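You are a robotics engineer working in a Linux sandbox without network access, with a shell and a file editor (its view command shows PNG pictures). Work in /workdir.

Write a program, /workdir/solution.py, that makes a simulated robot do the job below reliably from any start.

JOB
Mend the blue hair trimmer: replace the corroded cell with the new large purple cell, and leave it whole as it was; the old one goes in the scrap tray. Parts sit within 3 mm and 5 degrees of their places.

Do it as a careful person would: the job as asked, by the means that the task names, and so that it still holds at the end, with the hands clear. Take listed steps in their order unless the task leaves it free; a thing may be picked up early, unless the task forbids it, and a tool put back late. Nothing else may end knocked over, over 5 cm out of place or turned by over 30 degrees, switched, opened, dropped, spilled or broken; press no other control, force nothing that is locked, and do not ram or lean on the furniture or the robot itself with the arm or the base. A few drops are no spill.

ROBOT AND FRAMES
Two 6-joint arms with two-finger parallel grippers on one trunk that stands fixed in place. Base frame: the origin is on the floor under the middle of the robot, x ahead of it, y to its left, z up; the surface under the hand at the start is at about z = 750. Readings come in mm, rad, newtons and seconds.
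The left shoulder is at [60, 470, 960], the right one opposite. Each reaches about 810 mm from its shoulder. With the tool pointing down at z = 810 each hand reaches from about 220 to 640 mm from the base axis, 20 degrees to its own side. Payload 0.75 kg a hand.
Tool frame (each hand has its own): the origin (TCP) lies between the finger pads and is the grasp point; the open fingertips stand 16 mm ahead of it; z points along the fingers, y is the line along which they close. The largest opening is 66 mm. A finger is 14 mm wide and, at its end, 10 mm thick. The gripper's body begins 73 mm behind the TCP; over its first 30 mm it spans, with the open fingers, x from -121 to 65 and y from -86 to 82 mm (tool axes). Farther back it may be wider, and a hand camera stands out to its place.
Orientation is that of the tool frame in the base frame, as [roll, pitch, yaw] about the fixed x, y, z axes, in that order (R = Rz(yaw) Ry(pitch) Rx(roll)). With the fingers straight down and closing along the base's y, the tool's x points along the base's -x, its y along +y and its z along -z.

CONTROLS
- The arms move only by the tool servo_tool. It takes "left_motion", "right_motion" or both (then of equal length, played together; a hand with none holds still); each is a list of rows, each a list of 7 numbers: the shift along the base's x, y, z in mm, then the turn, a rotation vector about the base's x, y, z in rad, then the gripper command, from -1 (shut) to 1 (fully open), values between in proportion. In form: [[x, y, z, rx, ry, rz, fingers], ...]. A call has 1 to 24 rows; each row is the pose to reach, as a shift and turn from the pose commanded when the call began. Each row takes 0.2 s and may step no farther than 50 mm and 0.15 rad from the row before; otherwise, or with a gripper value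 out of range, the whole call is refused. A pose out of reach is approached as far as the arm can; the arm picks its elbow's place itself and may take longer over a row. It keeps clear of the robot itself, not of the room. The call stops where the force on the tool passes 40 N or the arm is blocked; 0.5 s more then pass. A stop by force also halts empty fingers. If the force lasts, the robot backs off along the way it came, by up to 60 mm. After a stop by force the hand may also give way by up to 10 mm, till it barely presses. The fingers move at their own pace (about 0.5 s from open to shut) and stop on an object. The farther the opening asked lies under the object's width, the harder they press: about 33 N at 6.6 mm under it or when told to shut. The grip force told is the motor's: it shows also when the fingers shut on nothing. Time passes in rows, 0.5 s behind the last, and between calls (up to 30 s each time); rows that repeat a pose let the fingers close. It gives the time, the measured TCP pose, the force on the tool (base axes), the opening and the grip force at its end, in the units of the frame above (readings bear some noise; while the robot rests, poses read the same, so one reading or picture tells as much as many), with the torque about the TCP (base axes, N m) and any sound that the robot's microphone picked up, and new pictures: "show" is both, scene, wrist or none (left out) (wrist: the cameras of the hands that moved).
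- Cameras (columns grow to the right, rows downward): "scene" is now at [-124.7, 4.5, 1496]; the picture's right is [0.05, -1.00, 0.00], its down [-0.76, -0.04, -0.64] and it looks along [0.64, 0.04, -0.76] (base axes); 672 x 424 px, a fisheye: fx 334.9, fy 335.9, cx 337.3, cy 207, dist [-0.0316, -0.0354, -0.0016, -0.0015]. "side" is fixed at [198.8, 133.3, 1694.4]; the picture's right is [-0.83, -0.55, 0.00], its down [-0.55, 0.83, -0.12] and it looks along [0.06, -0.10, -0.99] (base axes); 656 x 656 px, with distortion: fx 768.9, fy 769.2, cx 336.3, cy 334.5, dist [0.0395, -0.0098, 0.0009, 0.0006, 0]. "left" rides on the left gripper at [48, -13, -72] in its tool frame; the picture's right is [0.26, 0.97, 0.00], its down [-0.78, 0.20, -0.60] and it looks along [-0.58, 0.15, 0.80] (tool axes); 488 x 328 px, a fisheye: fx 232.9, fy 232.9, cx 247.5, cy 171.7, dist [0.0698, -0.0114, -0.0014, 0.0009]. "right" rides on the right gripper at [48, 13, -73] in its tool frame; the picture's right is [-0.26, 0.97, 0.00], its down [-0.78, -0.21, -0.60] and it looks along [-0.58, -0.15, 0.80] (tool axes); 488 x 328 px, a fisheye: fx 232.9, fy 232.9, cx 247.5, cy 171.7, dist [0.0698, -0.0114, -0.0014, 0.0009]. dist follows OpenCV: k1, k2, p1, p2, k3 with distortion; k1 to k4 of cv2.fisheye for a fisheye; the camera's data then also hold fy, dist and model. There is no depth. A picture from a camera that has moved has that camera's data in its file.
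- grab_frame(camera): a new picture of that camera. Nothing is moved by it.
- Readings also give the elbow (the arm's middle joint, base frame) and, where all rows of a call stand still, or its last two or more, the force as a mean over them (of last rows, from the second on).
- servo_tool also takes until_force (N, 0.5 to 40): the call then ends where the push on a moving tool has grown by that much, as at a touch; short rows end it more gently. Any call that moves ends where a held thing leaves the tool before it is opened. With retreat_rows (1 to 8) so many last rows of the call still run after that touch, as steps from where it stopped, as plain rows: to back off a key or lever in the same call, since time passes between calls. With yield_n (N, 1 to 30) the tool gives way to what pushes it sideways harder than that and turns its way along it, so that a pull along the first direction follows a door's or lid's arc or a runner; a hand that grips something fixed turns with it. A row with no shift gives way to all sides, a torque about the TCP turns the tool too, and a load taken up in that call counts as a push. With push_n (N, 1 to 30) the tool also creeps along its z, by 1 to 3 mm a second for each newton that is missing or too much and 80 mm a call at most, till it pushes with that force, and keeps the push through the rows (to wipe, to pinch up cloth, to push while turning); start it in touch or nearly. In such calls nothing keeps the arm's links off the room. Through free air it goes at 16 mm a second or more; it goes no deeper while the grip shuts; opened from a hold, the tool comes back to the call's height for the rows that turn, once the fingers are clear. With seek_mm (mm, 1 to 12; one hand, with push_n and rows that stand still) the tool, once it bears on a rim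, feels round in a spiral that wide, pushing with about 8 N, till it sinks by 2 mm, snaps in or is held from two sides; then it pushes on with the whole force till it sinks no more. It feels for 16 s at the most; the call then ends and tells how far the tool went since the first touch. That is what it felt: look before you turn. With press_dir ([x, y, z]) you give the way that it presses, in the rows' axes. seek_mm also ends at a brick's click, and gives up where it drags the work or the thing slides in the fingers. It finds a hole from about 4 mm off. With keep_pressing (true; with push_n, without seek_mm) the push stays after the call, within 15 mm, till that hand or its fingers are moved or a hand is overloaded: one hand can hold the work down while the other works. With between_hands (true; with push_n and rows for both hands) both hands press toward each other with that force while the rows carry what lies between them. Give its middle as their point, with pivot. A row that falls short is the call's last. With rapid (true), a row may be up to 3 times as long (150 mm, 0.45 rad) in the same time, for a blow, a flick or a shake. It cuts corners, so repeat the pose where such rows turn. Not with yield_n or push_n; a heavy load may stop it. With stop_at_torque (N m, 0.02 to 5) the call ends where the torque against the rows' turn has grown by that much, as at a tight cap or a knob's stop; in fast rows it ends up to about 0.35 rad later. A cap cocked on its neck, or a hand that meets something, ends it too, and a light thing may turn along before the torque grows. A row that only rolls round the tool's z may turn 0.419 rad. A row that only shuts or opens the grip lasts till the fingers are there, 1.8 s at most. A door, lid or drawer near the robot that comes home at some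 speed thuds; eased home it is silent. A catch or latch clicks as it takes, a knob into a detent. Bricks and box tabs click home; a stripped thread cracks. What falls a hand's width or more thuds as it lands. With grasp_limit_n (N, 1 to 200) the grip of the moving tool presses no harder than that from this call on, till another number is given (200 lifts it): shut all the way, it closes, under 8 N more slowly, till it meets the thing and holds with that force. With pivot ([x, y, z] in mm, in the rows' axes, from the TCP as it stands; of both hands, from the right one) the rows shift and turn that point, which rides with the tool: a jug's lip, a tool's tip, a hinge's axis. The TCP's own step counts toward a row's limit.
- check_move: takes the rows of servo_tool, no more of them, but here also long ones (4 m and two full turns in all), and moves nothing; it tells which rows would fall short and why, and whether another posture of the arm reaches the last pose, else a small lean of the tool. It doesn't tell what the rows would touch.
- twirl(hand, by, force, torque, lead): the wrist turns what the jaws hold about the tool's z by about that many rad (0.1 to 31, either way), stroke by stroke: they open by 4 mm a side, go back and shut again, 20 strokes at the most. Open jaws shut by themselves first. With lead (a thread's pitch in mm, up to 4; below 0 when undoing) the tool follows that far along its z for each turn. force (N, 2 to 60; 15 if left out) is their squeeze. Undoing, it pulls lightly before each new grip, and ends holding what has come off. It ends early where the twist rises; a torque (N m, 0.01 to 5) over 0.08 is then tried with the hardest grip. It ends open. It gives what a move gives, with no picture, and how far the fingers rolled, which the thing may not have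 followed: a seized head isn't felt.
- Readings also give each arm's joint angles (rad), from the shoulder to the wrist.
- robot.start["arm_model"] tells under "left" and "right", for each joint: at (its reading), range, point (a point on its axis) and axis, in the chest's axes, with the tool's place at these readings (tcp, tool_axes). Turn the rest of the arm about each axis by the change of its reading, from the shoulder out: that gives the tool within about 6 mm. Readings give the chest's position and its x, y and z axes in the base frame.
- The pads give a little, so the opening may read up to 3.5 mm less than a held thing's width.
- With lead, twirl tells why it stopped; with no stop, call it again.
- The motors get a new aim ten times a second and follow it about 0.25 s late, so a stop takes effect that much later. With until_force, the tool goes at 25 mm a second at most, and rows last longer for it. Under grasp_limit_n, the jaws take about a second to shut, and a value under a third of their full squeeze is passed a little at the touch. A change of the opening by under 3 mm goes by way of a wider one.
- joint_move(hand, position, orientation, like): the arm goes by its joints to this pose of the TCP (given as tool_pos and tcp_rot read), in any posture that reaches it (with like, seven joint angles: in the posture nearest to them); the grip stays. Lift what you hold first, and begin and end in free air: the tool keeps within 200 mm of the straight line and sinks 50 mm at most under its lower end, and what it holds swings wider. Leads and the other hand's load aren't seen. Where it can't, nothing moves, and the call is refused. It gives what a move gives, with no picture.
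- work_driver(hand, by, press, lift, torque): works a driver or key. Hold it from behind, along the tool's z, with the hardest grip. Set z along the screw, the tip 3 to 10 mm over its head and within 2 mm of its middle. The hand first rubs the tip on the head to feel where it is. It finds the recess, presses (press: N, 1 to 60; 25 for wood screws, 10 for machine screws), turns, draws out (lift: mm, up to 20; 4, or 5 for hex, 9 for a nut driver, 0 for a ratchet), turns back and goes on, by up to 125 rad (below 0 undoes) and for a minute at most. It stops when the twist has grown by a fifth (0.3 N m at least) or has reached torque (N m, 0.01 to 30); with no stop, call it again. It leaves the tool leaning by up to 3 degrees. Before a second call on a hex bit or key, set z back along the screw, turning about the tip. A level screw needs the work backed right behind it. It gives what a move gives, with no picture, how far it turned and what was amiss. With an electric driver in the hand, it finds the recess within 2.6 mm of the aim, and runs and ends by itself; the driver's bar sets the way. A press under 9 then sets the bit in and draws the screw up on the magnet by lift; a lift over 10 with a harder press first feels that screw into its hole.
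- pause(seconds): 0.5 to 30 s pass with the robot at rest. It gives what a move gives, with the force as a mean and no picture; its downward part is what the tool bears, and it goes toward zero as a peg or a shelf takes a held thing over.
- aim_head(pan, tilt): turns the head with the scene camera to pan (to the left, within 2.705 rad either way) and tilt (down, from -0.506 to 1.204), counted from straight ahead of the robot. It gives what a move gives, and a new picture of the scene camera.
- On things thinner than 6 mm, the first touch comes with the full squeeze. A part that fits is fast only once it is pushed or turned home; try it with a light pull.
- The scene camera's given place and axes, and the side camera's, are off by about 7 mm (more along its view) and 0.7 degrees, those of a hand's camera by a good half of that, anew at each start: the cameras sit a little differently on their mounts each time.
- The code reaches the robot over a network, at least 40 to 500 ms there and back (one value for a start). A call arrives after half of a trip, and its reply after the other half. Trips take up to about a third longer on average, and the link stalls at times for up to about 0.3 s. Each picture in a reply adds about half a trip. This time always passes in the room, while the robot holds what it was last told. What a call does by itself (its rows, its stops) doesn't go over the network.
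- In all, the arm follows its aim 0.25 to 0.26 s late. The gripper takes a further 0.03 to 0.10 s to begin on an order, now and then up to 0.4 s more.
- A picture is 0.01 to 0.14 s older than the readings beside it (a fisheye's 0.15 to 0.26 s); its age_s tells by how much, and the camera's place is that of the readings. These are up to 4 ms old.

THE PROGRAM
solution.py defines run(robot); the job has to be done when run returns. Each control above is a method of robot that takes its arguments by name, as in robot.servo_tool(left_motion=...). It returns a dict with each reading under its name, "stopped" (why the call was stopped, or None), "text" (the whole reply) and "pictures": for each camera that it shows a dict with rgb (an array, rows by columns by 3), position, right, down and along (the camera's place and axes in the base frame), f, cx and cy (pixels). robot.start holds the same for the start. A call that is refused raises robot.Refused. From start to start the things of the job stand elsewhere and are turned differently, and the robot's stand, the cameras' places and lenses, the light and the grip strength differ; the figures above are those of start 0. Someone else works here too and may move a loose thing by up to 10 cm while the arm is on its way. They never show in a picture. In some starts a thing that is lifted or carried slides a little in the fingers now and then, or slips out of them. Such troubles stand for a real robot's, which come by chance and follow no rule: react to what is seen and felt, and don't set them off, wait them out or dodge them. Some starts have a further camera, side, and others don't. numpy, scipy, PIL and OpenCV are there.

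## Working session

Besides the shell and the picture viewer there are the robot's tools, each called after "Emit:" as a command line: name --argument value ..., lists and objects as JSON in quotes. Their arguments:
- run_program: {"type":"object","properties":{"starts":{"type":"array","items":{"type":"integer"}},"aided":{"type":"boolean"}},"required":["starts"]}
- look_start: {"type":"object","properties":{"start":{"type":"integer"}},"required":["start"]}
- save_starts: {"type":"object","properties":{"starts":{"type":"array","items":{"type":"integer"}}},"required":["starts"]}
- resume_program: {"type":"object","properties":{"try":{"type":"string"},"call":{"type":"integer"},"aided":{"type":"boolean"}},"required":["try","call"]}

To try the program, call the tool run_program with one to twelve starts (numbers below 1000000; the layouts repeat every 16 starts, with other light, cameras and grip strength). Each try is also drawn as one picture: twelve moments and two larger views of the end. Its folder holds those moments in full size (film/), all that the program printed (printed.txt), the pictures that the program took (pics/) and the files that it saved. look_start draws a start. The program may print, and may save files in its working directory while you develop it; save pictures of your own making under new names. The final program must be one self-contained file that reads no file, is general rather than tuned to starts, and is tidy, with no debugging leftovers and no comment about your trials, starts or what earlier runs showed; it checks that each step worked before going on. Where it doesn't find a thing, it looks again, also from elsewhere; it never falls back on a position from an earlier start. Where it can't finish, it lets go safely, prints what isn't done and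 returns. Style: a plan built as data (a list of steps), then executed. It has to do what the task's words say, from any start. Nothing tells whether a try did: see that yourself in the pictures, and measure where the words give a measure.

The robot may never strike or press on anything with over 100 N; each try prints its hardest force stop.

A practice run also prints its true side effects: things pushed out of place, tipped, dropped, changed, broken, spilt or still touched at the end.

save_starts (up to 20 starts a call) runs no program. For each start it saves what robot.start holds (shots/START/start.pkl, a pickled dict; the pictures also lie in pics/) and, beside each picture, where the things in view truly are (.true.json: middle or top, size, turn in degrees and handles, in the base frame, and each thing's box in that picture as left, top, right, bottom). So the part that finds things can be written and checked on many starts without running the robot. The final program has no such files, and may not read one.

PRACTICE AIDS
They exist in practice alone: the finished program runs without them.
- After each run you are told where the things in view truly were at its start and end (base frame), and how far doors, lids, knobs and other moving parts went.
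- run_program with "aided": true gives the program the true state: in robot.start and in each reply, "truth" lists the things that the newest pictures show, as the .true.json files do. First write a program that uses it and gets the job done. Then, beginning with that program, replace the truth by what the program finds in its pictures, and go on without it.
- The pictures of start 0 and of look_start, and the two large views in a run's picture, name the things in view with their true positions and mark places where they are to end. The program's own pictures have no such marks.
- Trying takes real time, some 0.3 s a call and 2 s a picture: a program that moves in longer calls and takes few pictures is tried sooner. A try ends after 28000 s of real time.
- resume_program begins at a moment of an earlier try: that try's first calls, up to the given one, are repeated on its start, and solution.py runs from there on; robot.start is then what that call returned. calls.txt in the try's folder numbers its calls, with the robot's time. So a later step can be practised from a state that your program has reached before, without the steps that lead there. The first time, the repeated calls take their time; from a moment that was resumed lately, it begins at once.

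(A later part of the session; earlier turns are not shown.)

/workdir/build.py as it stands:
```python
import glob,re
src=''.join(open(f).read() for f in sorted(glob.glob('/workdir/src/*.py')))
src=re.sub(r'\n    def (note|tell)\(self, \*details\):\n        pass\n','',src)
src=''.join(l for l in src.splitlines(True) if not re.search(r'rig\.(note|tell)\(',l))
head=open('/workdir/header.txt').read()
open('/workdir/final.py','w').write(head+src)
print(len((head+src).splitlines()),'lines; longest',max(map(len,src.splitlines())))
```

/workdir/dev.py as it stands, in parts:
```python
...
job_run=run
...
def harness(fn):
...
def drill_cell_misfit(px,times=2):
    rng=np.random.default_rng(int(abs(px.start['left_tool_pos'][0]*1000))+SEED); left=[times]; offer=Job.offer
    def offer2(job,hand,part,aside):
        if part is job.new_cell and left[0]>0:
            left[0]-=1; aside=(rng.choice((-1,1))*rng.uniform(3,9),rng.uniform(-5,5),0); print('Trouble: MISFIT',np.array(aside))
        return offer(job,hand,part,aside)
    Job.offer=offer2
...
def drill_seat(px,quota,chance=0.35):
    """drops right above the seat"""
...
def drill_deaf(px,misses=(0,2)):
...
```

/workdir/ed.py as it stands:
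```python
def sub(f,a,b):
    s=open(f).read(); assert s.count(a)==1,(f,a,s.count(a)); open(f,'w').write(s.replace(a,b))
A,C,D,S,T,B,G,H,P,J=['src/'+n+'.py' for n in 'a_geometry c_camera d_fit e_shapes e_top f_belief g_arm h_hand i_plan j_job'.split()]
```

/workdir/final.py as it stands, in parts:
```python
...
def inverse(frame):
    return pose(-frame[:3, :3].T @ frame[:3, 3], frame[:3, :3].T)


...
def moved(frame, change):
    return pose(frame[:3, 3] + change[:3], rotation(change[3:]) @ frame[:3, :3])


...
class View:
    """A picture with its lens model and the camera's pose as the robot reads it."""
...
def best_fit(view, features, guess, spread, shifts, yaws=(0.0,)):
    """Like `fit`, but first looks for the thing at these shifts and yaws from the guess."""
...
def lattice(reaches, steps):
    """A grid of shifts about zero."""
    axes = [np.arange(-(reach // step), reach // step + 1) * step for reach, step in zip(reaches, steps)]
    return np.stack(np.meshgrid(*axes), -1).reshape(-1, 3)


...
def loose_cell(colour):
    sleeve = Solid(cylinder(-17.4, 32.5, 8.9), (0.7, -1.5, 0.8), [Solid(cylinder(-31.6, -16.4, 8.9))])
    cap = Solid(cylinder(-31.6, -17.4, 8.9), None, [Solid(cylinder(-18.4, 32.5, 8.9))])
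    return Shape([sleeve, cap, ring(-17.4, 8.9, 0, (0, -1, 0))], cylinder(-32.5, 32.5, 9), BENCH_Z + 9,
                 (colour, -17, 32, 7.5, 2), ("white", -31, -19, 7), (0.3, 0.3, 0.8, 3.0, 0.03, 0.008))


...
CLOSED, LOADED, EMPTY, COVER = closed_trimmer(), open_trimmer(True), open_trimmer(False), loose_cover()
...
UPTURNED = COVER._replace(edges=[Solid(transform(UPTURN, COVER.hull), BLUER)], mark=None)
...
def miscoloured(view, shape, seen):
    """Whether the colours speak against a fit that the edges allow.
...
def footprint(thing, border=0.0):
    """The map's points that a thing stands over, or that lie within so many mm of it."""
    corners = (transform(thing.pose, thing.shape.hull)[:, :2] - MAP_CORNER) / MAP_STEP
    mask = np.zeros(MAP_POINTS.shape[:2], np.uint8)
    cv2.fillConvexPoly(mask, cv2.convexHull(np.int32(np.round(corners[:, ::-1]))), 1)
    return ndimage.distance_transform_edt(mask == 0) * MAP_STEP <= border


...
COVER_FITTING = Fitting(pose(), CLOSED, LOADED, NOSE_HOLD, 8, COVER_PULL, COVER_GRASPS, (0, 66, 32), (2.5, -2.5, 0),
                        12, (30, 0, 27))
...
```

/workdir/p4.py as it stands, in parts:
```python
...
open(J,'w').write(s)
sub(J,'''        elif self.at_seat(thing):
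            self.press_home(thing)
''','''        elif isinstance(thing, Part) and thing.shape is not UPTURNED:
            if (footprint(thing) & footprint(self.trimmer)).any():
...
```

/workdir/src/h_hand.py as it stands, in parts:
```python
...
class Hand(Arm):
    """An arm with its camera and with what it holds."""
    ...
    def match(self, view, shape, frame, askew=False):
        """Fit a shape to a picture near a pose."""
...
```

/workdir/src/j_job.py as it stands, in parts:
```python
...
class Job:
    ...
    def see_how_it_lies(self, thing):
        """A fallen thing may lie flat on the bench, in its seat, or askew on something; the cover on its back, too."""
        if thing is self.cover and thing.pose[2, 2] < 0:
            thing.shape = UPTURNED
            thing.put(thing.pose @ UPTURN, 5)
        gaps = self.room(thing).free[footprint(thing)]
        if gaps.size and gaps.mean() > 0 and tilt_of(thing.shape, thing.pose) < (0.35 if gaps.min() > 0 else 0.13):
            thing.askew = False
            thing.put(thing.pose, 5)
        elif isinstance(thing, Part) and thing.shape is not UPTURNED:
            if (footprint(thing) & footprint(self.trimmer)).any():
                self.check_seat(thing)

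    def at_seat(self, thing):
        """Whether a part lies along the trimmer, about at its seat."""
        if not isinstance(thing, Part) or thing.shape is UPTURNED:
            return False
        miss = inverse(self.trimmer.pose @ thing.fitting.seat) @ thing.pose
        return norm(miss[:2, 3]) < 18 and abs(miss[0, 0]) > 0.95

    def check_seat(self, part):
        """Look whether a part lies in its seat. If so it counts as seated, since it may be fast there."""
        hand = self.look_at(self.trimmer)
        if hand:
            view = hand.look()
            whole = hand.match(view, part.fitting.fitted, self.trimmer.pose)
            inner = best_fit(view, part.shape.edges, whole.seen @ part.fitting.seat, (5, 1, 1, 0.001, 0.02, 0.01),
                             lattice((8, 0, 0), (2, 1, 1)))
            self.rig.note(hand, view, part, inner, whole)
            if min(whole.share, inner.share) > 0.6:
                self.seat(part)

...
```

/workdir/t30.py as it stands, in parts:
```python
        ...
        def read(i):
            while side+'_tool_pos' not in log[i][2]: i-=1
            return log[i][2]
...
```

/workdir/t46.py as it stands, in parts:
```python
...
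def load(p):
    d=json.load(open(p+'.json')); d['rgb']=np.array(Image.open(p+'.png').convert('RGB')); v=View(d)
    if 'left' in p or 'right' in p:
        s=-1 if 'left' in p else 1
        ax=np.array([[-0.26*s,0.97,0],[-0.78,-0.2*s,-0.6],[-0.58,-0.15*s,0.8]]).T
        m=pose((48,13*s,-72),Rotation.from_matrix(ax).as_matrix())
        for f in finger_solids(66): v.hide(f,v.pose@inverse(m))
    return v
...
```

```bash
cd /workdir && cat > t65.py <<'EOF'
from dev import *
class FB:
    def tilt_doubt(s,o): return 0.025
class FH:
    class rig: belief=FB()
rng=np.random.default_rng(0)
def test(view,T,fitting,shape):
    T=moved(T,np.r_[rng.normal(0,4,2),rng.normal(0,2),0,0,rng.normal(0,0.03)])
    whole=Hand.match(FH,view,fitting.fitted,T)
    inner=best_fit(view,shape.edges,whole.seen@fitting.seat,(5,1,1,0.001,0.02,0.01),lattice((8,0,0),(2,1,1)))
    m=inverse(whole.seen@fitting.seat)@inner.seen
    return f'{whole.share:.2f}/{whole.count} {inner.share:.2f}/{inner.count} {m[:3,3]}'
purple=loose_cell('purple')
for d in ['054_start124','054_start122','054_start127','054_start129','053_start125','053_start126','053_start130','051_start119','051_start118']:
    start,log=pickle.load(open(f'runs/{d}/log.pkl','rb')); notes=pickle.load(open(f'runs/{d}/notes.pkl','rb'))
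    cnt={}
    for nt in notes:
        if nt['held'] or nt['name'] not in('closed','loaded','empty') or nt['share']<0.6: continue
        T=nt['vp']@nt['seen']; h=nt['vp'][2,3]-750
        r=log[nt['n']-1][2]; w=r.get(nt['hand']+'_width')
        if h<150 and nt['name']!='empty': continue
        k=nt['name']; cnt[k]=cnt.get(k,0)+1
        if cnt[k] not in (1,3,5): continue
        v=View(r['pictures'][nt['hand']]); v.pose=nt['vp']; v.hidden=np.unpackbits(nt['hidden'])[:v.hidden.size].reshape(v.hidden.shape)
        out=f'{d[4:]} {nt["n"]} {k} h={h:.0f}'
        if k!='empty': out+=' COVER '+test(v,T,COVER_FITTING,COVER)
        if k!='closed': out+=' CELL '+test(v,T,CELL_FITTING,purple)
        print(out)
EOF
time python t65.py
```

```text
start124 6 closed h=187 COVER 0.92/153 1.00/139 [ 0.3  0.1 -0.8]
start124 36 closed h=178 COVER 1.00/143 1.00/145 [ 0.2  0.1 -0.7]
start124 56 closed h=188 COVER 0.94/140 1.00/141 [ 0.1 -0.  -0.5]
start124 97 loaded h=173 COVER 0.00/0 0.82/92 [ 0.2 -0.1  0.1] CELL 0.68/208 0.55/22 [-0.6 -0.5  0. ]
start124 180 empty h=130 CELL 0.61/100 0.07/4 [ 8. -0. -0.]
start124 230 loaded h=187 COVER 0.00/0 0.84/113 [ 2.5  0.1 -0.9] CELL 0.86/314 0.84/42 [-3.3 -1.2  5.8]
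start124 283 loaded h=190 COVER 0.00/0 0.83/110 [ 2.1  0.1 -0.6] CELL 0.82/294 0.80/39 [-3.4 -1.2  5.9]
start122 6 closed h=183 COVER 0.91/145 1.00/137 [ 0.2 -0.  -0.6]
start122 32 closed h=172 COVER 0.87/116 1.00/120 [ 0.5  0.1 -1.1]
start122 52 closed h=190 COVER 0.98/142 1.00/135 [ 0.   0.  -0.4]
start122 93 loaded h=165 COVER 0.00/0 0.71/77 [ 1.1 -0.1  0.1] CELL 0.66/196 0.33/13 [ 0.6 -0.7  0.1]
start122 170 empty h=132 CELL 0.55/115 0.33/15 [-1.2 -0.6  5. ]
start122 220 loaded h=181 COVER 0.00/0 0.81/110 [ 5.1  0.1 -1.9] CELL 0.83/323 0.90/56 [-0.8 -0.3  0.8]
start122 241 loaded h=183 COVER 0.79/77 0.74/73 [ 0.1  0.1 -0.1] CELL 0.83/231 0.90/52 [-0.8 -0.8  0.5]
start122 301 empty h=123 CELL 0.69/125 0.05/2 [-0.8  0.3  4.9]
start127 6 closed h=192 COVER 0.97/146 1.00/146 [ 0.4  0.  -0.5]
start127 36 closed h=182 COVER 0.95/142 1.00/128 [ 0.6 -0.  -0.7]
start127 50 closed h=190 COVER 0.99/139 1.00/137 [ 0.   0.1 -0.3]
start127 94 loaded h=179 COVER 0.00/0 0.86/94 [ 0.5 -2.6 -0.6] CELL 0.82/247 0.62/25 [-2.1 -0.2  0.1]
start127 172 empty h=135 CELL 0.80/132 0.00/0 [0. 0. 0.]
start127 218 loaded h=194 COVER 0.00/0 0.84/109 [-1.9 -0.6 -3.6] CELL 0.86/325 0.89/50 [-0.9 -0.3  0.4]
start127 238 loaded h=183 COVER 0.83/74 0.65/58 [-0.7  0.2  4.1] CELL 0.86/219 0.92/55 [-0.7 -0.7  0.1]
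start127 298 empty h=133 CELL 0.66/158 0.39/17 [-6.2 -2.4  4.7]
start129 6 closed h=189 COVER 0.92/150 1.00/145 [ 0.  -0.  -0.3]
start129 36 closed h=177 COVER 0.97/143 1.00/130 [-0.  -0.  -0.4]
start129 55 closed h=186 COVER 1.00/144 1.00/142 [ 0.   0.  -0.3]
start129 95 loaded h=173 COVER 0.00/0 0.88/97 [ 0.4 -0.2 -2.9] CELL 0.74/232 0.70/28 [-2.3 -0.1  0.2]
start129 171 empty h=128 CELL 0.65/97 0.00/0 [0. 0. 0.]
start129 221 loaded h=190 COVER 0.00/0 0.84/115 [ 0.2 -0.  -0.4] CELL 0.83/311 0.96/54 [-0.8 -0.3  0.8]
start129 237 loaded h=178 COVER 0.81/79 0.68/65 [-0.1  0.1  0.5] CELL 0.81/223 0.84/52 [-0.7 -0.7  0.6]
start129 304 empty h=125 CELL 0.77/216 0.42/17 [4.5 0.5 4.8]
start125 6 closed h=186 COVER 0.96/163 1.00/143 [ 0.2 -0.  -0.5]
start125 28 closed h=188 COVER 0.98/145 1.00/140 [ 0.   0.  -0.3]
start125 68 loaded h=170 COVER 0.00/0 0.77/85 [ 0.6 -0.2  0.3] CELL 0.76/234 0.42/17 [-2.6 -0.4  5. ]
start125 142 empty h=120 CELL 0.74/127 0.00/0 [0. 0. 0.]
start125 190 loaded h=171 COVER 0.00/0 0.70/81 [ 0.  -0.1  0. ] CELL 0.77/244 0.68/27 [-1.4 -0.8  0.1]
start125 261 empty h=119 CELL 0.69/120 0.03/1 [ 7.8 -0.  -0. ]
start125 279 loaded h=170 COVER 0.00/0 0.87/92 [ 0.1  0.  -0.8] CELL 0.97/268 0.88/53 [ 0.8 -0.7  5.1]
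start125 388 closed h=187 COVER 0.98/148 1.00/141 [ 0.   0.  -0.2]
start126 6 closed h=187 COVER 0.93/153 1.00/144 [ 0.2 -0.1 -0.6]
start126 25 closed h=195 COVER 0.97/142 1.00/138 [ 0.   0.  -0.2]
start126 71 loaded h=171 COVER 0.00/0 0.85/93 [ 0.9 -1.8 -6.3] CELL 0.69/216 0.57/23 [-0.1 -0.1 -0. ]
start126 152 empty h=124 CELL 0.81/148 0.00/0 [0. 0. 0.]
start126 202 loaded h=172 COVER 0.00/0 0.84/94 [ 0.1 -1.6 -6.4] CELL 0.74/234 0.78/31 [-0.5 -0.3 -0. ]
start126 281 empty h=137 CELL 0.85/236 0.40/16 [ 5.  -0.2  0.1]
start126 302 loaded h=183 COVER 0.85/82 0.82/79 [-0.  -0.1 -0.5] CELL 0.91/256 0.98/47 [-0.9 -0.6  0.4]
start126 396 closed h=179 COVER 0.84/67 1.00/50 [ 3.9  0.  -0.2]
start130 7 closed h=178 COVER 0.75/124 0.81/123 [-1.1  0.8  3.1]
start130 43 closed h=161 COVER 0.90/119 1.00/113 [-0.  -0.1 -0.5]
start130 58 closed h=188 COVER 0.98/150 1.00/143 [ 0.   0.  -0.4]
start130 102 loaded h=162 COVER 0.00/0 0.87/100 [4.8 0.2 2.6] CELL 0.61/198 0.65/26 [-1.8  0.1  0. ]
start130 182 empty h=109 CELL 0.52/87 0.19/13 [ 5.4 -0.6 -0.1]
start130 227 loaded h=163 COVER 0.00/0 0.53/61 [ 0.2 -0.2  0. ] CELL 0.61/197 0.68/27 [-4.6  0.6  4.7]
start130 301 empty h=121 CELL 0.73/116 0.00/0 [0. 0. 0.]
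start130 323 loaded h=170 COVER 0.00/0 0.79/84 [-0.1 -0.  -0.1] CELL 0.73/215 0.93/53 [-0.9 -0.4  0.6]
start119 6 closed h=190 COVER 0.89/134 1.00/143 [ 0.2  0.1 -0.8]
start119 37 closed h=184 COVER 0.92/132 1.00/126 [-0.  -0.1 -0.9]
start119 54 closed h=185 COVER 0.97/160 1.00/149 [ 0.1  0.  -0.5]
start119 113 loaded h=177 COVER 0.79/81 0.75/76 [ 0.1  0.  -0.4] CELL 0.88/255 0.85/53 [-0.8 -0.1  4.7]
start119 179 empty h=127 CELL 0.55/146 0.30/13 [-1.7  1.   0.4]
start118 6 closed h=193 COVER 0.82/132 1.00/136 [ 0.4 -0.  -0.8]
start118 36 closed h=184 COVER 0.92/174 0.79/103 [ 1.  -4.6  5.4]
start118 64 closed h=186 COVER 0.99/133 1.00/139 [ 0.3  0.1 -0.7]
start118 127 loaded h=178 COVER 0.00/0 0.81/87 [ 0.7  0.  -0. ] CELL 0.66/196 0.53/21 [-3.2  0.5  5.3]
start118 209 empty h=140 CELL 0.69/98 0.00/0 [0. 0. 0.]
start118 226 loaded h=190 COVER 0.00/0 0.87/86 [0.2 0.2 0.6] CELL 0.77/218 0.94/50 [-1.2 -0.3  5.5]
real	1m57.496s
user	1m59.257s
sys	0m2.041s
```

```bash
cd /workdir && python - <<'EOF'
from ed import *
sub(J,'''        elif isinstance(thing, Part) and thing.shape is not UPTURNED:
            if (footprint(thing) & footprint(self.trimmer)).any():
                self.check_seat(thing)
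''','''        elif self.at_seat(thing):
            self.check_seat(thing)
''')
sub(J,'''            if min(whole.share, inner.share) > 0.6:
''','''            if whole.share > 0.55 and inner.share > 0.3 and not miscoloured(view, part.shape, inner.seen):
''')
s=open('t65.py').read()
s=s.replace("return f'{whole.share:.2f}/{whole.count} {inner.share:.2f}/{inner.count} {m[:3,3]}'","return f'{whole.share:.2f} {inner.share:.2f} purple={not miscoloured(view,purple,inner.seen)} pink={not miscoloured(view,pink,inner.seen)}'")
s=s.replace("purple=loose_cell('purple')","purple=loose_cell('purple'); pink=loose_cell('pink')")
s=s.replace("('closed','loaded','empty')","('loaded','empty')").replace("        if k!='empty': out+=' COVER '+test(v,T,COVER_FITTING,COVER)\n","")
open('t66.py','w').write(s)
EOF
python t66.py; python build.py
```

```text
start124 97 loaded h=173 CELL 0.69 0.60 purple=False pink=True
start124 180 empty h=130 CELL 0.58 0.07 purple=False pink=False
start124 230 loaded h=187 CELL 0.86 0.84 purple=True pink=False
start124 283 loaded h=190 CELL 0.83 0.80 purple=True pink=False
start122 93 loaded h=165 CELL 0.67 0.45 purple=False pink=True
start122 170 empty h=132 CELL 0.55 0.34 purple=False pink=False
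start122 220 loaded h=181 CELL 0.83 0.90 purple=True pink=False
start122 241 loaded h=183 CELL 0.83 0.90 purple=True pink=False
start122 301 empty h=123 CELL 0.72 0.03 purple=True pink=True
start127 94 loaded h=179 CELL 0.82 0.68 purple=False pink=True
start127 172 empty h=135 CELL 0.80 0.02 purple=True pink=True
start127 218 loaded h=194 CELL 0.86 0.98 purple=True pink=False
start127 238 loaded h=183 CELL 0.86 0.92 purple=True pink=False
start127 298 empty h=133 CELL 0.66 0.39 purple=False pink=False
start129 95 loaded h=173 CELL 0.74 0.68 purple=False pink=True
start129 171 empty h=128 CELL 0.65 0.02 purple=False pink=False
start129 221 loaded h=190 CELL 0.83 0.96 purple=True pink=False
start129 237 loaded h=178 CELL 0.81 0.84 purple=True pink=False
start129 304 empty h=125 CELL 0.76 0.45 purple=True pink=True
start125 68 loaded h=170 CELL 0.77 0.45 purple=False pink=True
start125 142 empty h=120 CELL 0.74 0.00 purple=False pink=False
start125 190 loaded h=171 CELL 0.77 0.65 purple=True pink=False
start125 261 empty h=119 CELL 0.75 0.03 purple=False pink=False
start125 279 loaded h=170 CELL 0.97 0.90 purple=True pink=False
start126 71 loaded h=171 CELL 0.69 0.57 purple=False pink=True
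start126 152 empty h=124 CELL 0.80 0.00 purple=False pink=False
start126 202 loaded h=172 CELL 0.74 0.78 purple=True pink=False
start126 281 empty h=137 CELL 0.85 0.40 purple=True pink=True
start126 302 loaded h=183 CELL 0.90 0.98 purple=True pink=False
start130 102 loaded h=162 CELL 0.63 0.65 purple=False pink=True
start130 182 empty h=109 CELL 0.55 0.06 purple=False pink=False
start130 227 loaded h=163 CELL 0.61 0.68 purple=True pink=False
start130 301 empty h=121 CELL 0.76 0.00 purple=False pink=False
start130 323 loaded h=170 CELL 0.72 0.91 purple=True pink=False
start119 113 loaded h=177 CELL 0.88 0.85 purple=False pink=True
start119 179 empty h=127 CELL 0.55 0.30 purple=False pink=False
start118 127 loaded h=178 CELL 0.66 0.50 purple=False pink=True
start118 209 empty h=140 CELL 0.68 0.00 purple=True pink=True
start118 226 loaded h=190 CELL 0.76 0.94 purple=True pink=False
1936 lines; longest 119
```

```bash
cd /workdir && cat > solution.py <<'EOF'
import sys,os; sys.path.insert(0,'/workdir')
import dev
dev.LIMIT=1; dev.ATTEMPTS=8; dev.REPEATS=4
def pick(px):
    n=int(os.getcwd().split('start')[-1])
    if n in (124,122,126): return dev.drill_deaf(px)
    if n in (125,128): return dev.drill_seat(px,{'cover':0,'again':1,'new cell':1,'corroded cell':1},0.6)
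    dev.drill_cell_misfit(px); dev.job_run(px)
run=dev.harness(pick)
EOF
```

```text
(no output)
```

Emit:
run_program --starts '[124,122,126,125,128,131]'

```text
start 124: the program ran to its end; ended at 965 s after 554 calls; force stops 0; side effects: none; picture: runs/055_start124/film.png
truly, at the start (base frame, mm): large trimmer shell middle [405.0, 95.0, 764.0], turned -118.0 degrees; large purple cell middle [296.0, 244.0, 759.0], turned 116.0 degrees; blue trimmer cover middle [397.0, 80.0, 769.0], turned -118.0 degrees; scrap tray top [380.0, -135.0, 754.0], turned -90.0 degrees; scrap tray middle [380.0, -135.0, 762.0], turned -90.0 degrees; new parts tray middle [375.0, 270.0, 756.0], turned -90.0 degrees; battery cell middle [605.0, -30.0, 759.0], turned 180.0 degrees; flux brush middle [568.0, -203.0, 754.0], turned -92.0 degrees; battery cell middle [605.0, 12.0, 759.0], turned 180.0 degrees; spare cell tray middle [605.0, 10.0, 754.0], turned 90.0 degrees; battery cell middle [605.0, 54.0, 759.0], turned 180.0 degrees; brass wool pot middle [634.0, -118.0, 766.0], turned 90.0 degrees; cell charger plug middle [625.0, 377.0, 806.0], turned 0.0 degrees; flux tin lid middle [634.0, -198.0, 768.0], turned 90.0 degrees; cell charger cord middle [634.0, 285.0, 757.0]; flux tin middle [634.0, -198.0, 761.0], turned 90.0 degrees
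truly, at the end (base frame, mm): large trimmer shell middle [402.0, 87.0, 764.0], turned -120.0 degrees; large purple cell middle [376.0, 42.0, 763.0], turned -119.0 degrees; blue trimmer cover middle [394.0, 72.0, 769.0], turned -120.0 degrees; corroded cell middle [382.0, -132.0, 763.0], turned 88.0 degrees; scrap tray top [380.0, -135.0, 754.0], turned -90.0 degrees; new parts tray middle [376.0, 270.0, 756.0], turned -89.0 degrees; scrap tray middle [380.0, -135.0, 762.0], turned -90.0 degrees; stubby screwdriver middle [568.0, -360.0, 766.0], turned 95.0 degrees; contact cleaner nozzle middle [634.0, -466.0, 964.0], slid to -0.0 (shut 0.0, open 3.0); cell charger plug middle [625.0, 377.0, 806.0], turned 0.0 degrees; contact cleaner can middle [634.0, -458.0, 853.0], turned 90.0 degrees; clear tape roll middle [632.0, -398.0, 762.0], turned 90.0 degrees; flux brush middle [568.0, -203.0, 754.0], turned -92.0 degrees; cell charger cord middle [634.0, 285.0, 757.0]; computer mouse middle [635.0, -300.0, 772.0], turned 174.0 degrees; stiff cleaning brush middle [572.0, -632.0, 754.0], turned 93.0 degrees
truly, parts that move: soldering iron button slides from 0 (shut) to 1 (open) mm: -0 at the start, -0 to -0 on the way, -0 at the end; contact cleaner nozzle slides from 0 (shut) to 3 (open) mm: -0 at the start, -0 to -0 on the way, -0 at the end; charger button slides from 0 (shut) to 1 (open) mm: -0 at the start, -0 to -0 on the way, -0 at the end; cell charger spring contact slides from -1 (shut) to 2 (open) mm: -0.6 at the start, -0.6 to -0.6 on the way, -0.6 at the end
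Trouble: DEAF 203
Trouble: the new cell doesn't snap in
Trouble: DEAF 368
Trouble: the cover doesn't snap in
Done: the trimmer has its new cell and is closed; the corroded cell is in the scrap tray.
END calls 554 t 964.5 real 1440 cpu 184

start 122: the program ran to its end; ended at 1456 s after 751 calls; force stops 0; side effects: none; picture: runs/055_start122/film.png
truly, at the start (base frame, mm): large trimmer shell middle [396.0, -44.0, 764.0], turned -129.0 degrees; large purple cell middle [278.0, 6.0, 759.0], turned -82.0 degrees; blue trimmer cover middle [385.0, -58.0, 769.0], turned -129.0 degrees; scrap tray top [330.0, -235.0, 754.0], turned -90.0 degrees; new parts tray middle [325.0, 170.0, 756.0], turned -90.0 degrees; scrap tray middle [330.0, -235.0, 762.0], turned -90.0 degrees; cell charger plug middle [575.0, 277.0, 806.0], turned 0.0 degrees; cell charger cord middle [584.0, 185.0, 757.0]; charger button middle [608.0, 70.0, 775.0], slid to -0.0 (shut 0.0, open 1.0); battery cell middle [555.0, -46.0, 759.0], turned 180.0 degrees; cell charger spring contact middle [637.0, 62.0, 780.0], slid to -0.6 (shut -1.0, open 2.0); cell charger middle [620.0, 40.0, 768.0], turned -90.0 degrees; battery cell middle [555.0, -88.0, 759.0], turned 180.0 degrees; spare cell tray middle [555.0, -90.0, 754.0], turned 90.0 degrees; flux brush middle [518.0, -303.0, 754.0], turned -92.0 degrees; battery cell middle [555.0, -130.0, 759.0], turned 180.0 degrees
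truly, at the end (base frame, mm): large trimmer shell middle [389.0, -41.0, 764.0], turned -131.0 degrees; large purple cell middle [354.0, -81.0, 764.0], turned -131.0 degrees; blue trimmer cover middle [377.0, -54.0, 769.0], turned -131.0 degrees; corroded cell middle [330.0, -233.0, 763.0], turned -91.0 degrees; scrap tray top [330.0, -235.0, 754.0], turned -90.0 degrees; scrap tray middle [330.0, -235.0, 762.0], turned -90.0 degrees; new parts tray middle [325.0, 170.0, 756.0], turned -90.0 degrees; stubby screwdriver middle [518.0, -460.0, 766.0], turned 95.0 degrees; flux brush middle [539.0, -299.0, 754.0], turned -93.0 degrees; computer mouse middle [585.0, -400.0, 772.0], turned 174.0 degrees; contact cleaner can middle [584.0, -558.0, 853.0], turned 90.0 degrees; flux tin lid middle [584.0, -298.0, 768.0], turned 90.0 degrees; cell charger plug middle [575.0, 277.0, 806.0], turned 0.0 degrees; clear tape roll middle [582.0, -498.0, 762.0], turned 90.0 degrees; flux tin middle [584.0, -298.0, 761.0], turned 90.0 degrees; brass wool pot middle [584.0, -218.0, 766.0], turned 90.0 degrees
truly, parts that move: charger button slides from 0 (shut) to 1 (open) mm: -0 at the start, -0 to -0 on the way, -0 at the end; cell charger spring contact slides from -1 (shut) to 2 (open) mm: -0.6 at the start, -0.6 to -0.6 on the way, -0.6 at the end; contact cleaner nozzle slides from 0 (shut) to 3 (open) mm: -0 at the start, -0 to -0 on the way, -0 at the end; soldering iron button slides from 0 (shut) to 1 (open) mm: -0 at the start, -0 to -0 on the way, -0 at the end; combination pliers handle turns from 0 (shut) to 28 (open) degrees: 0 at the start, 0 to 0 on the way, 0 at the end
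Trouble: DEAF 197
Trouble: the new cell can't be carried there
Trouble: the fingers don't get round the new cell
Trouble: there was no room for the fingers round the new cell
Trouble: the trimmer lies elsewhere
Trouble: the new cell doesn't snap in
Trouble: DEAF 573
Trouble: the cover doesn't snap in
Done: the trimmer has its new cell and is closed; the corroded cell is in the scrap tray.
END calls 751 t 1456.0 real 2181 cpu 316

start 126: the program ran to its end; ended at 938 s after 485 calls; force stops 0; side effects: none; picture: runs/055_start126/film.png
truly, at the start (base frame, mm): large trimmer shell middle [427.0, 4.0, 764.0], turned -103.0 degrees; large purple cell middle [542.0, -110.0, 759.0], turned 77.0 degrees; blue trimmer cover middle [423.0, -12.0, 769.0], turned -103.0 degrees; scrap tray top [430.0, -235.0, 754.0], turned -90.0 degrees; scrap tray middle [430.0, -235.0, 762.0], turned -90.0 degrees; new parts tray middle [425.0, 170.0, 756.0], turned -90.0 degrees; flux brush middle [618.0, -303.0, 754.0], turned -92.0 degrees; flux tin lid middle [684.0, -298.0, 768.0], turned 90.0 degrees; brass wool pot middle [684.0, -218.0, 766.0], turned 90.0 degrees; flux tin middle [684.0, -298.0, 761.0], turned 90.0 degrees; battery cell middle [655.0, -130.0, 759.0], turned 180.0 degrees; stubby screwdriver middle [618.0, -460.0, 766.0], turned 95.0 degrees; computer mouse middle [685.0, -400.0, 772.0], turned 174.0 degrees; battery cell middle [655.0, -88.0, 759.0], turned 180.0 degrees; spare cell tray middle [655.0, -90.0, 754.0], turned 90.0 degrees; soldering iron button middle [754.0, -268.0, 794.0], slid to -0.0 (shut 0.0, open 1.0)
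truly, at the end (base frame, mm): large trimmer shell middle [409.0, 24.0, 764.0], turned -113.0 degrees; large purple cell middle [389.0, -24.0, 763.0], turned -113.0 degrees; blue trimmer cover middle [403.0, 8.0, 769.0], turned -113.0 degrees; corroded cell middle [431.0, -233.0, 763.0], turned -91.0 degrees; scrap tray top [430.0, -235.0, 754.0], turned -90.0 degrees; scrap tray middle [430.0, -235.0, 762.0], turned -90.0 degrees; new parts tray middle [425.0, 170.0, 756.0], turned -90.0 degrees; stubby screwdriver middle [618.0, -460.0, 766.0], turned 95.0 degrees; flux brush middle [618.0, -303.0, 754.0], turned -92.0 degrees
truly, parts that move: soldering iron button slides from 0 (shut) to 1 (open) mm: -0 at the start, -0 to -0 on the way, -0 at the end; contact cleaner nozzle slides from 0 (shut) to 3 (open) mm: -0 at the start, -0 to -0 on the way, -0 at the end; charger button slides from 0 (shut) to 1 (open) mm: -0 at the start, -0 to -0 on the way, -0 at the end; cell charger spring contact slides from -1 (shut) to 2 (open) mm: -0.6 at the start, -0.6 to -0.6 on the way, -0.6 at the end
Trouble: DEAF 158
Trouble: the new cell doesn't snap in
Trouble: the cover lies elsewhere
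Trouble: DEAF 332
Trouble: the cover doesn't snap in
Done: the trimmer has its new cell and is closed; the corroded cell is in the scrap tray.
END calls 485 t 938.1 real 1324 cpu 146

start 125: the program ran to its end; ended at 725 s after 422 calls; force stops 0; side effects: none; picture: runs/055_start125/film.png
truly, at the start (base frame, mm): large trimmer shell middle [388.0, -22.0, 764.0], turned -84.0 degrees; large purple cell middle [314.0, -13.0, 759.0], turned -111.0 degrees; blue trimmer cover middle [390.0, -40.0, 769.0], turned -84.0 degrees; scrap tray top [380.0, -235.0, 754.0], turned -90.0 degrees; scrap tray middle [380.0, -235.0, 762.0], turned -90.0 degrees; new parts tray middle [375.0, 170.0, 756.0], turned -90.0 degrees; flux brush middle [568.0, -303.0, 754.0], turned -92.0 degrees; battery cell middle [605.0, -130.0, 759.0], turned -180.0 degrees; battery cell middle [605.0, -88.0, 759.0], turned -180.0 degrees; spare cell tray middle [605.0, -90.0, 754.0], turned 90.0 degrees; brass wool pot middle [634.0, -218.0, 766.0], turned 90.0 degrees; battery cell middle [605.0, -46.0, 759.0], turned -180.0 degrees; flux tin lid middle [634.0, -298.0, 768.0], turned 90.0 degrees; flux tin middle [634.0, -298.0, 761.0], turned 90.0 degrees; cell charger plug middle [625.0, 277.0, 806.0], turned 0.0 degrees; cell charger cord middle [634.0, 185.0, 757.0]
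truly, at the end (base frame, mm): large trimmer shell middle [379.0, -17.0, 764.0], turned -92.0 degrees; large purple cell middle [377.0, -69.0, 763.0], turned -92.0 degrees; blue trimmer cover middle [378.0, -34.0, 769.0], turned -92.0 degrees; corroded cell middle [372.0, -237.0, 763.0], turned -89.0 degrees; scrap tray top [380.0, -235.0, 754.0], turned -90.0 degrees; scrap tray middle [380.0, -235.0, 762.0], turned -90.0 degrees; new parts tray middle [375.0, 170.0, 756.0], turned -90.0 degrees; stubby screwdriver middle [568.0, -460.0, 766.0], turned 95.0 degrees; flux brush middle [568.0, -303.0, 754.0], turned -92.0 degrees; contact cleaner nozzle middle [634.0, -566.0, 964.0], slid to -0.0 (shut 0.0, open 3.0); cell charger plug middle [625.0, 277.0, 806.0], turned 0.0 degrees; contact cleaner can middle [634.0, -558.0, 853.0], turned 90.0 degrees; computer mouse middle [635.0, -400.0, 772.0], turned 174.0 degrees; clear tape roll middle [632.0, -498.0, 762.0], turned 90.0 degrees; flux tin lid middle [634.0, -298.0, 768.0], turned 90.0 degrees; flux tin middle [634.0, -298.0, 761.0], turned 90.0 degrees
truly, parts that move: contact cleaner nozzle slides from 0 (shut) to 3 (open) mm: -0 at the start, -0 to -0 on the way, -0 at the end; charger button slides from 0 (shut) to 1 (open) mm: -0 at the start, -0 to -0 on the way, -0 at the end; cell charger spring contact slides from -1 (shut) to 2 (open) mm: -0.6 at the start, -0.6 to -0.6 on the way, -0.6 at the end; cell tester spring contact slides from -1 (shut) to 2 (open) mm: -0.6 at the start, -0.6 to -0.6 on the way, -0.6 at the end
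Trouble: DROP corroded cell [105] from [ 4.2  1.7 17.3] -> None
Trouble: the held thing left the tool
Trouble: DROP new cell [204] from [ 1.3 -0.1 42.1] -> None
Trouble: the held thing left the tool
Trouble: DROP cover [252] from [ 1.3 -1.8 43.2] -> None
Trouble: the held thing left the tool
Trouble: the cover doesn't snap in
Trouble: the cover lies elsewhere
Done: the trimmer has its new cell and is closed; the corroded cell is in the scrap tray.
END calls 422 t 724.8 real 1101 cpu 174

start 128: the program ran to its end; ended at 887 s after 382 calls; force stops 0; side effects: none; picture: runs/055_start128/film.png
truly, at the start (base frame, mm): large trimmer shell middle [416.0, 159.0, 764.0], turned -58.0 degrees; large purple cell middle [293.0, 191.0, 759.0], turned 111.0 degrees; blue trimmer cover middle [425.0, 144.0, 769.0], turned -58.0 degrees; scrap tray top [313.0, -21.0, 754.0], turned 107.0 degrees; scrap tray middle [313.0, -21.0, 762.0], turned 107.0 degrees; battery cell middle [555.0, 20.0, 759.0], turned -180.0 degrees; battery cell middle [555.0, 62.0, 759.0], turned -180.0 degrees; flux brush middle [518.0, -153.0, 754.0], turned -92.0 degrees; spare cell tray middle [555.0, 60.0, 754.0], turned 90.0 degrees; brass wool pot middle [584.0, -68.0, 766.0], turned 90.0 degrees; battery cell middle [555.0, 104.0, 759.0], turned -180.0 degrees; new parts tray middle [325.0, 320.0, 756.0], turned -90.0 degrees; flux tin lid middle [584.0, -148.0, 768.0], turned 90.0 degrees; flux tin middle [584.0, -148.0, 761.0], turned 90.0 degrees; cell charger plug middle [575.0, 427.0, 806.0], turned 0.0 degrees; cell charger cord middle [584.0, 335.0, 757.0]
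truly, at the end (base frame, mm): large trimmer shell middle [408.0, 149.0, 764.0], turned -57.0 degrees; large purple cell middle [437.0, 105.0, 763.0], turned -56.0 degrees; blue trimmer cover middle [418.0, 134.0, 769.0], turned -57.0 degrees; corroded cell middle [312.0, -17.0, 763.0], turned -73.0 degrees; scrap tray top [314.0, -20.0, 754.0], turned 106.0 degrees; new parts tray middle [325.0, 320.0, 756.0], turned -90.0 degrees; contact cleaner nozzle middle [584.0, -416.0, 964.0], slid to -0.0 (shut 0.0, open 3.0); stubby screwdriver middle [518.0, -310.0, 766.0], turned 95.0 degrees; contact cleaner can middle [584.0, -408.0, 853.0], turned 90.0 degrees; cell charger plug middle [575.0, 427.0, 806.0], turned 0.0 degrees; cell charger cord middle [584.0, 335.0, 757.0]; clear tape roll middle [582.0, -348.0, 762.0], turned 90.0 degrees; computer mouse middle [585.0, -250.0, 772.0], turned 174.0 degrees; flux brush middle [518.0, -153.0, 754.0], turned -92.0 degrees; thermal pad blister pack middle [620.0, -485.0, 756.0], turned 78.0 degrees; charger button middle [608.0, 220.0, 775.0], slid to -0.0 (shut 0.0, open 1.0)
truly, parts that move: contact cleaner nozzle slides from 0 (shut) to 3 (open) mm: -0 at the start, -0 to -0 on the way, -0 at the end; charger button slides from 0 (shut) to 1 (open) mm: -0 at the start, -0 to -0 on the way, -0 at the end; cell tester spring contact slides from -1 (shut) to 2 (open) mm: -0.6 at the start, -0.6 to -0.6 on the way, -0.6 at the end; soldering iron button slides from 0 (shut) to 1 (open) mm: -0 at the start, -0 to -0 on the way, -0 at the end
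Trouble: DROP cover [80] from [ 0.1  2.  46.7] -> None
Trouble: the held thing left the tool
Trouble: DROP corroded cell [182] from [ 0.3 -0.8 13. ] -> None
Trouble: the held thing left the tool
Trouble: DROP new cell [284] from [-0.4  2.  18.5] -> None
Trouble: the held thing left the tool
Done: the trimmer has its new cell and is closed; the corroded cell is in the scrap tray.
END calls 382 t 886.6 real 1283 cpu 207

start 131: the program ran to its end; ended at 669 s after 353 calls; force stops 0; side effects: none; picture: runs/055_start131/film.png
truly, at the start (base frame, mm): large trimmer shell middle [363.0, 41.0, 764.0], turned -57.0 degrees; large purple cell middle [230.0, 123.0, 759.0], turned 3.0 degrees; blue trimmer cover middle [373.0, 27.0, 769.0], turned -57.0 degrees; scrap tray top [280.0, -185.0, 754.0], turned -90.0 degrees; new parts tray middle [275.0, 220.0, 756.0], turned -90.0 degrees; scrap tray middle [280.0, -185.0, 762.0], turned -90.0 degrees; cell charger plug middle [525.0, 327.0, 806.0], turned 0.0 degrees; charger button middle [558.0, 120.0, 775.0], slid to -0.0 (shut 0.0, open 1.0); cell charger cord middle [534.0, 235.0, 757.0]; battery cell middle [505.0, 4.0, 759.0], turned -180.0 degrees; cell charger spring contact middle [587.0, 112.0, 780.0], slid to -0.6 (shut -1.0, open 2.0); cell charger middle [570.0, 90.0, 768.0], turned -90.0 degrees; battery cell middle [505.0, -80.0, 759.0], turned -180.0 degrees; battery cell middle [505.0, -38.0, 759.0], turned -180.0 degrees; spare cell tray middle [505.0, -40.0, 754.0], turned 90.0 degrees; flux brush middle [468.0, -253.0, 754.0], turned -92.0 degrees
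truly, at the end (base frame, mm): large trimmer shell middle [363.0, 48.0, 764.0], turned -56.0 degrees; large trimmer motor middle [346.0, 75.0, 763.0], turned -56.0 degrees; switch board middle [365.0, 46.0, 764.0], turned -56.0 degrees; large purple cell middle [393.0, 5.0, 763.0], turned -54.0 degrees; blue trimmer cover middle [373.0, 34.0, 769.0], turned -56.0 degrees; corroded cell middle [282.0, -182.0, 763.0], turned -71.0 degrees; scrap tray top [280.0, -185.0, 754.0], turned -90.0 degrees; new parts tray middle [275.0, 220.0, 756.0], turned -90.0 degrees; stubby screwdriver middle [468.0, -410.0, 766.0], turned 95.0 degrees; contact cleaner nozzle middle [534.0, -516.0, 964.0], slid to -0.0 (shut 0.0, open 3.0); scrap tray middle [280.0, -185.0, 762.0], turned -90.0 degrees; cell charger plug middle [525.0, 327.0, 806.0], turned 0.0 degrees; contact cleaner can middle [534.0, -508.0, 853.0], turned 90.0 degrees; flux brush middle [468.0, -253.0, 754.0], turned -92.0 degrees; computer mouse middle [535.0, -350.0, 772.0], turned 174.0 degrees; clear tape roll middle [532.0, -448.0, 762.0], turned 90.0 degrees
truly, parts that move: charger button slides from 0 (shut) to 1 (open) mm: -0 at the start, -0 to -0 on the way, -0 at the end; cell charger spring contact slides from -1 (shut) to 2 (open) mm: -0.6 at the start, -0.6 to -0.6 on the way, -0.6 at the end; contact cleaner nozzle slides from 0 (shut) to 3 (open) mm: -0 at the start, -0 to -0 on the way, -0 at the end; soldering iron button slides from 0 (shut) to 1 (open) mm: -0 at the start, -0 to -0 on the way, -0 at the end; cell tester spring contact slides from -1 (shut) to 2 (open) mm: -0.6 at the start, -0.6 to -0.6 on the way, -0.6 at the end
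Trouble: the new cell lies elsewhere
Trouble: the fingers don't get round the new cell
Trouble: there was no room for the fingers round the new cell
Trouble: MISFIT [-4.  -2.8  0. ]
Done: the trimmer has its new cell and is closed; the corroded cell is in the scrap tray.
END calls 353 t 668.8 real 934 cpu 141
```

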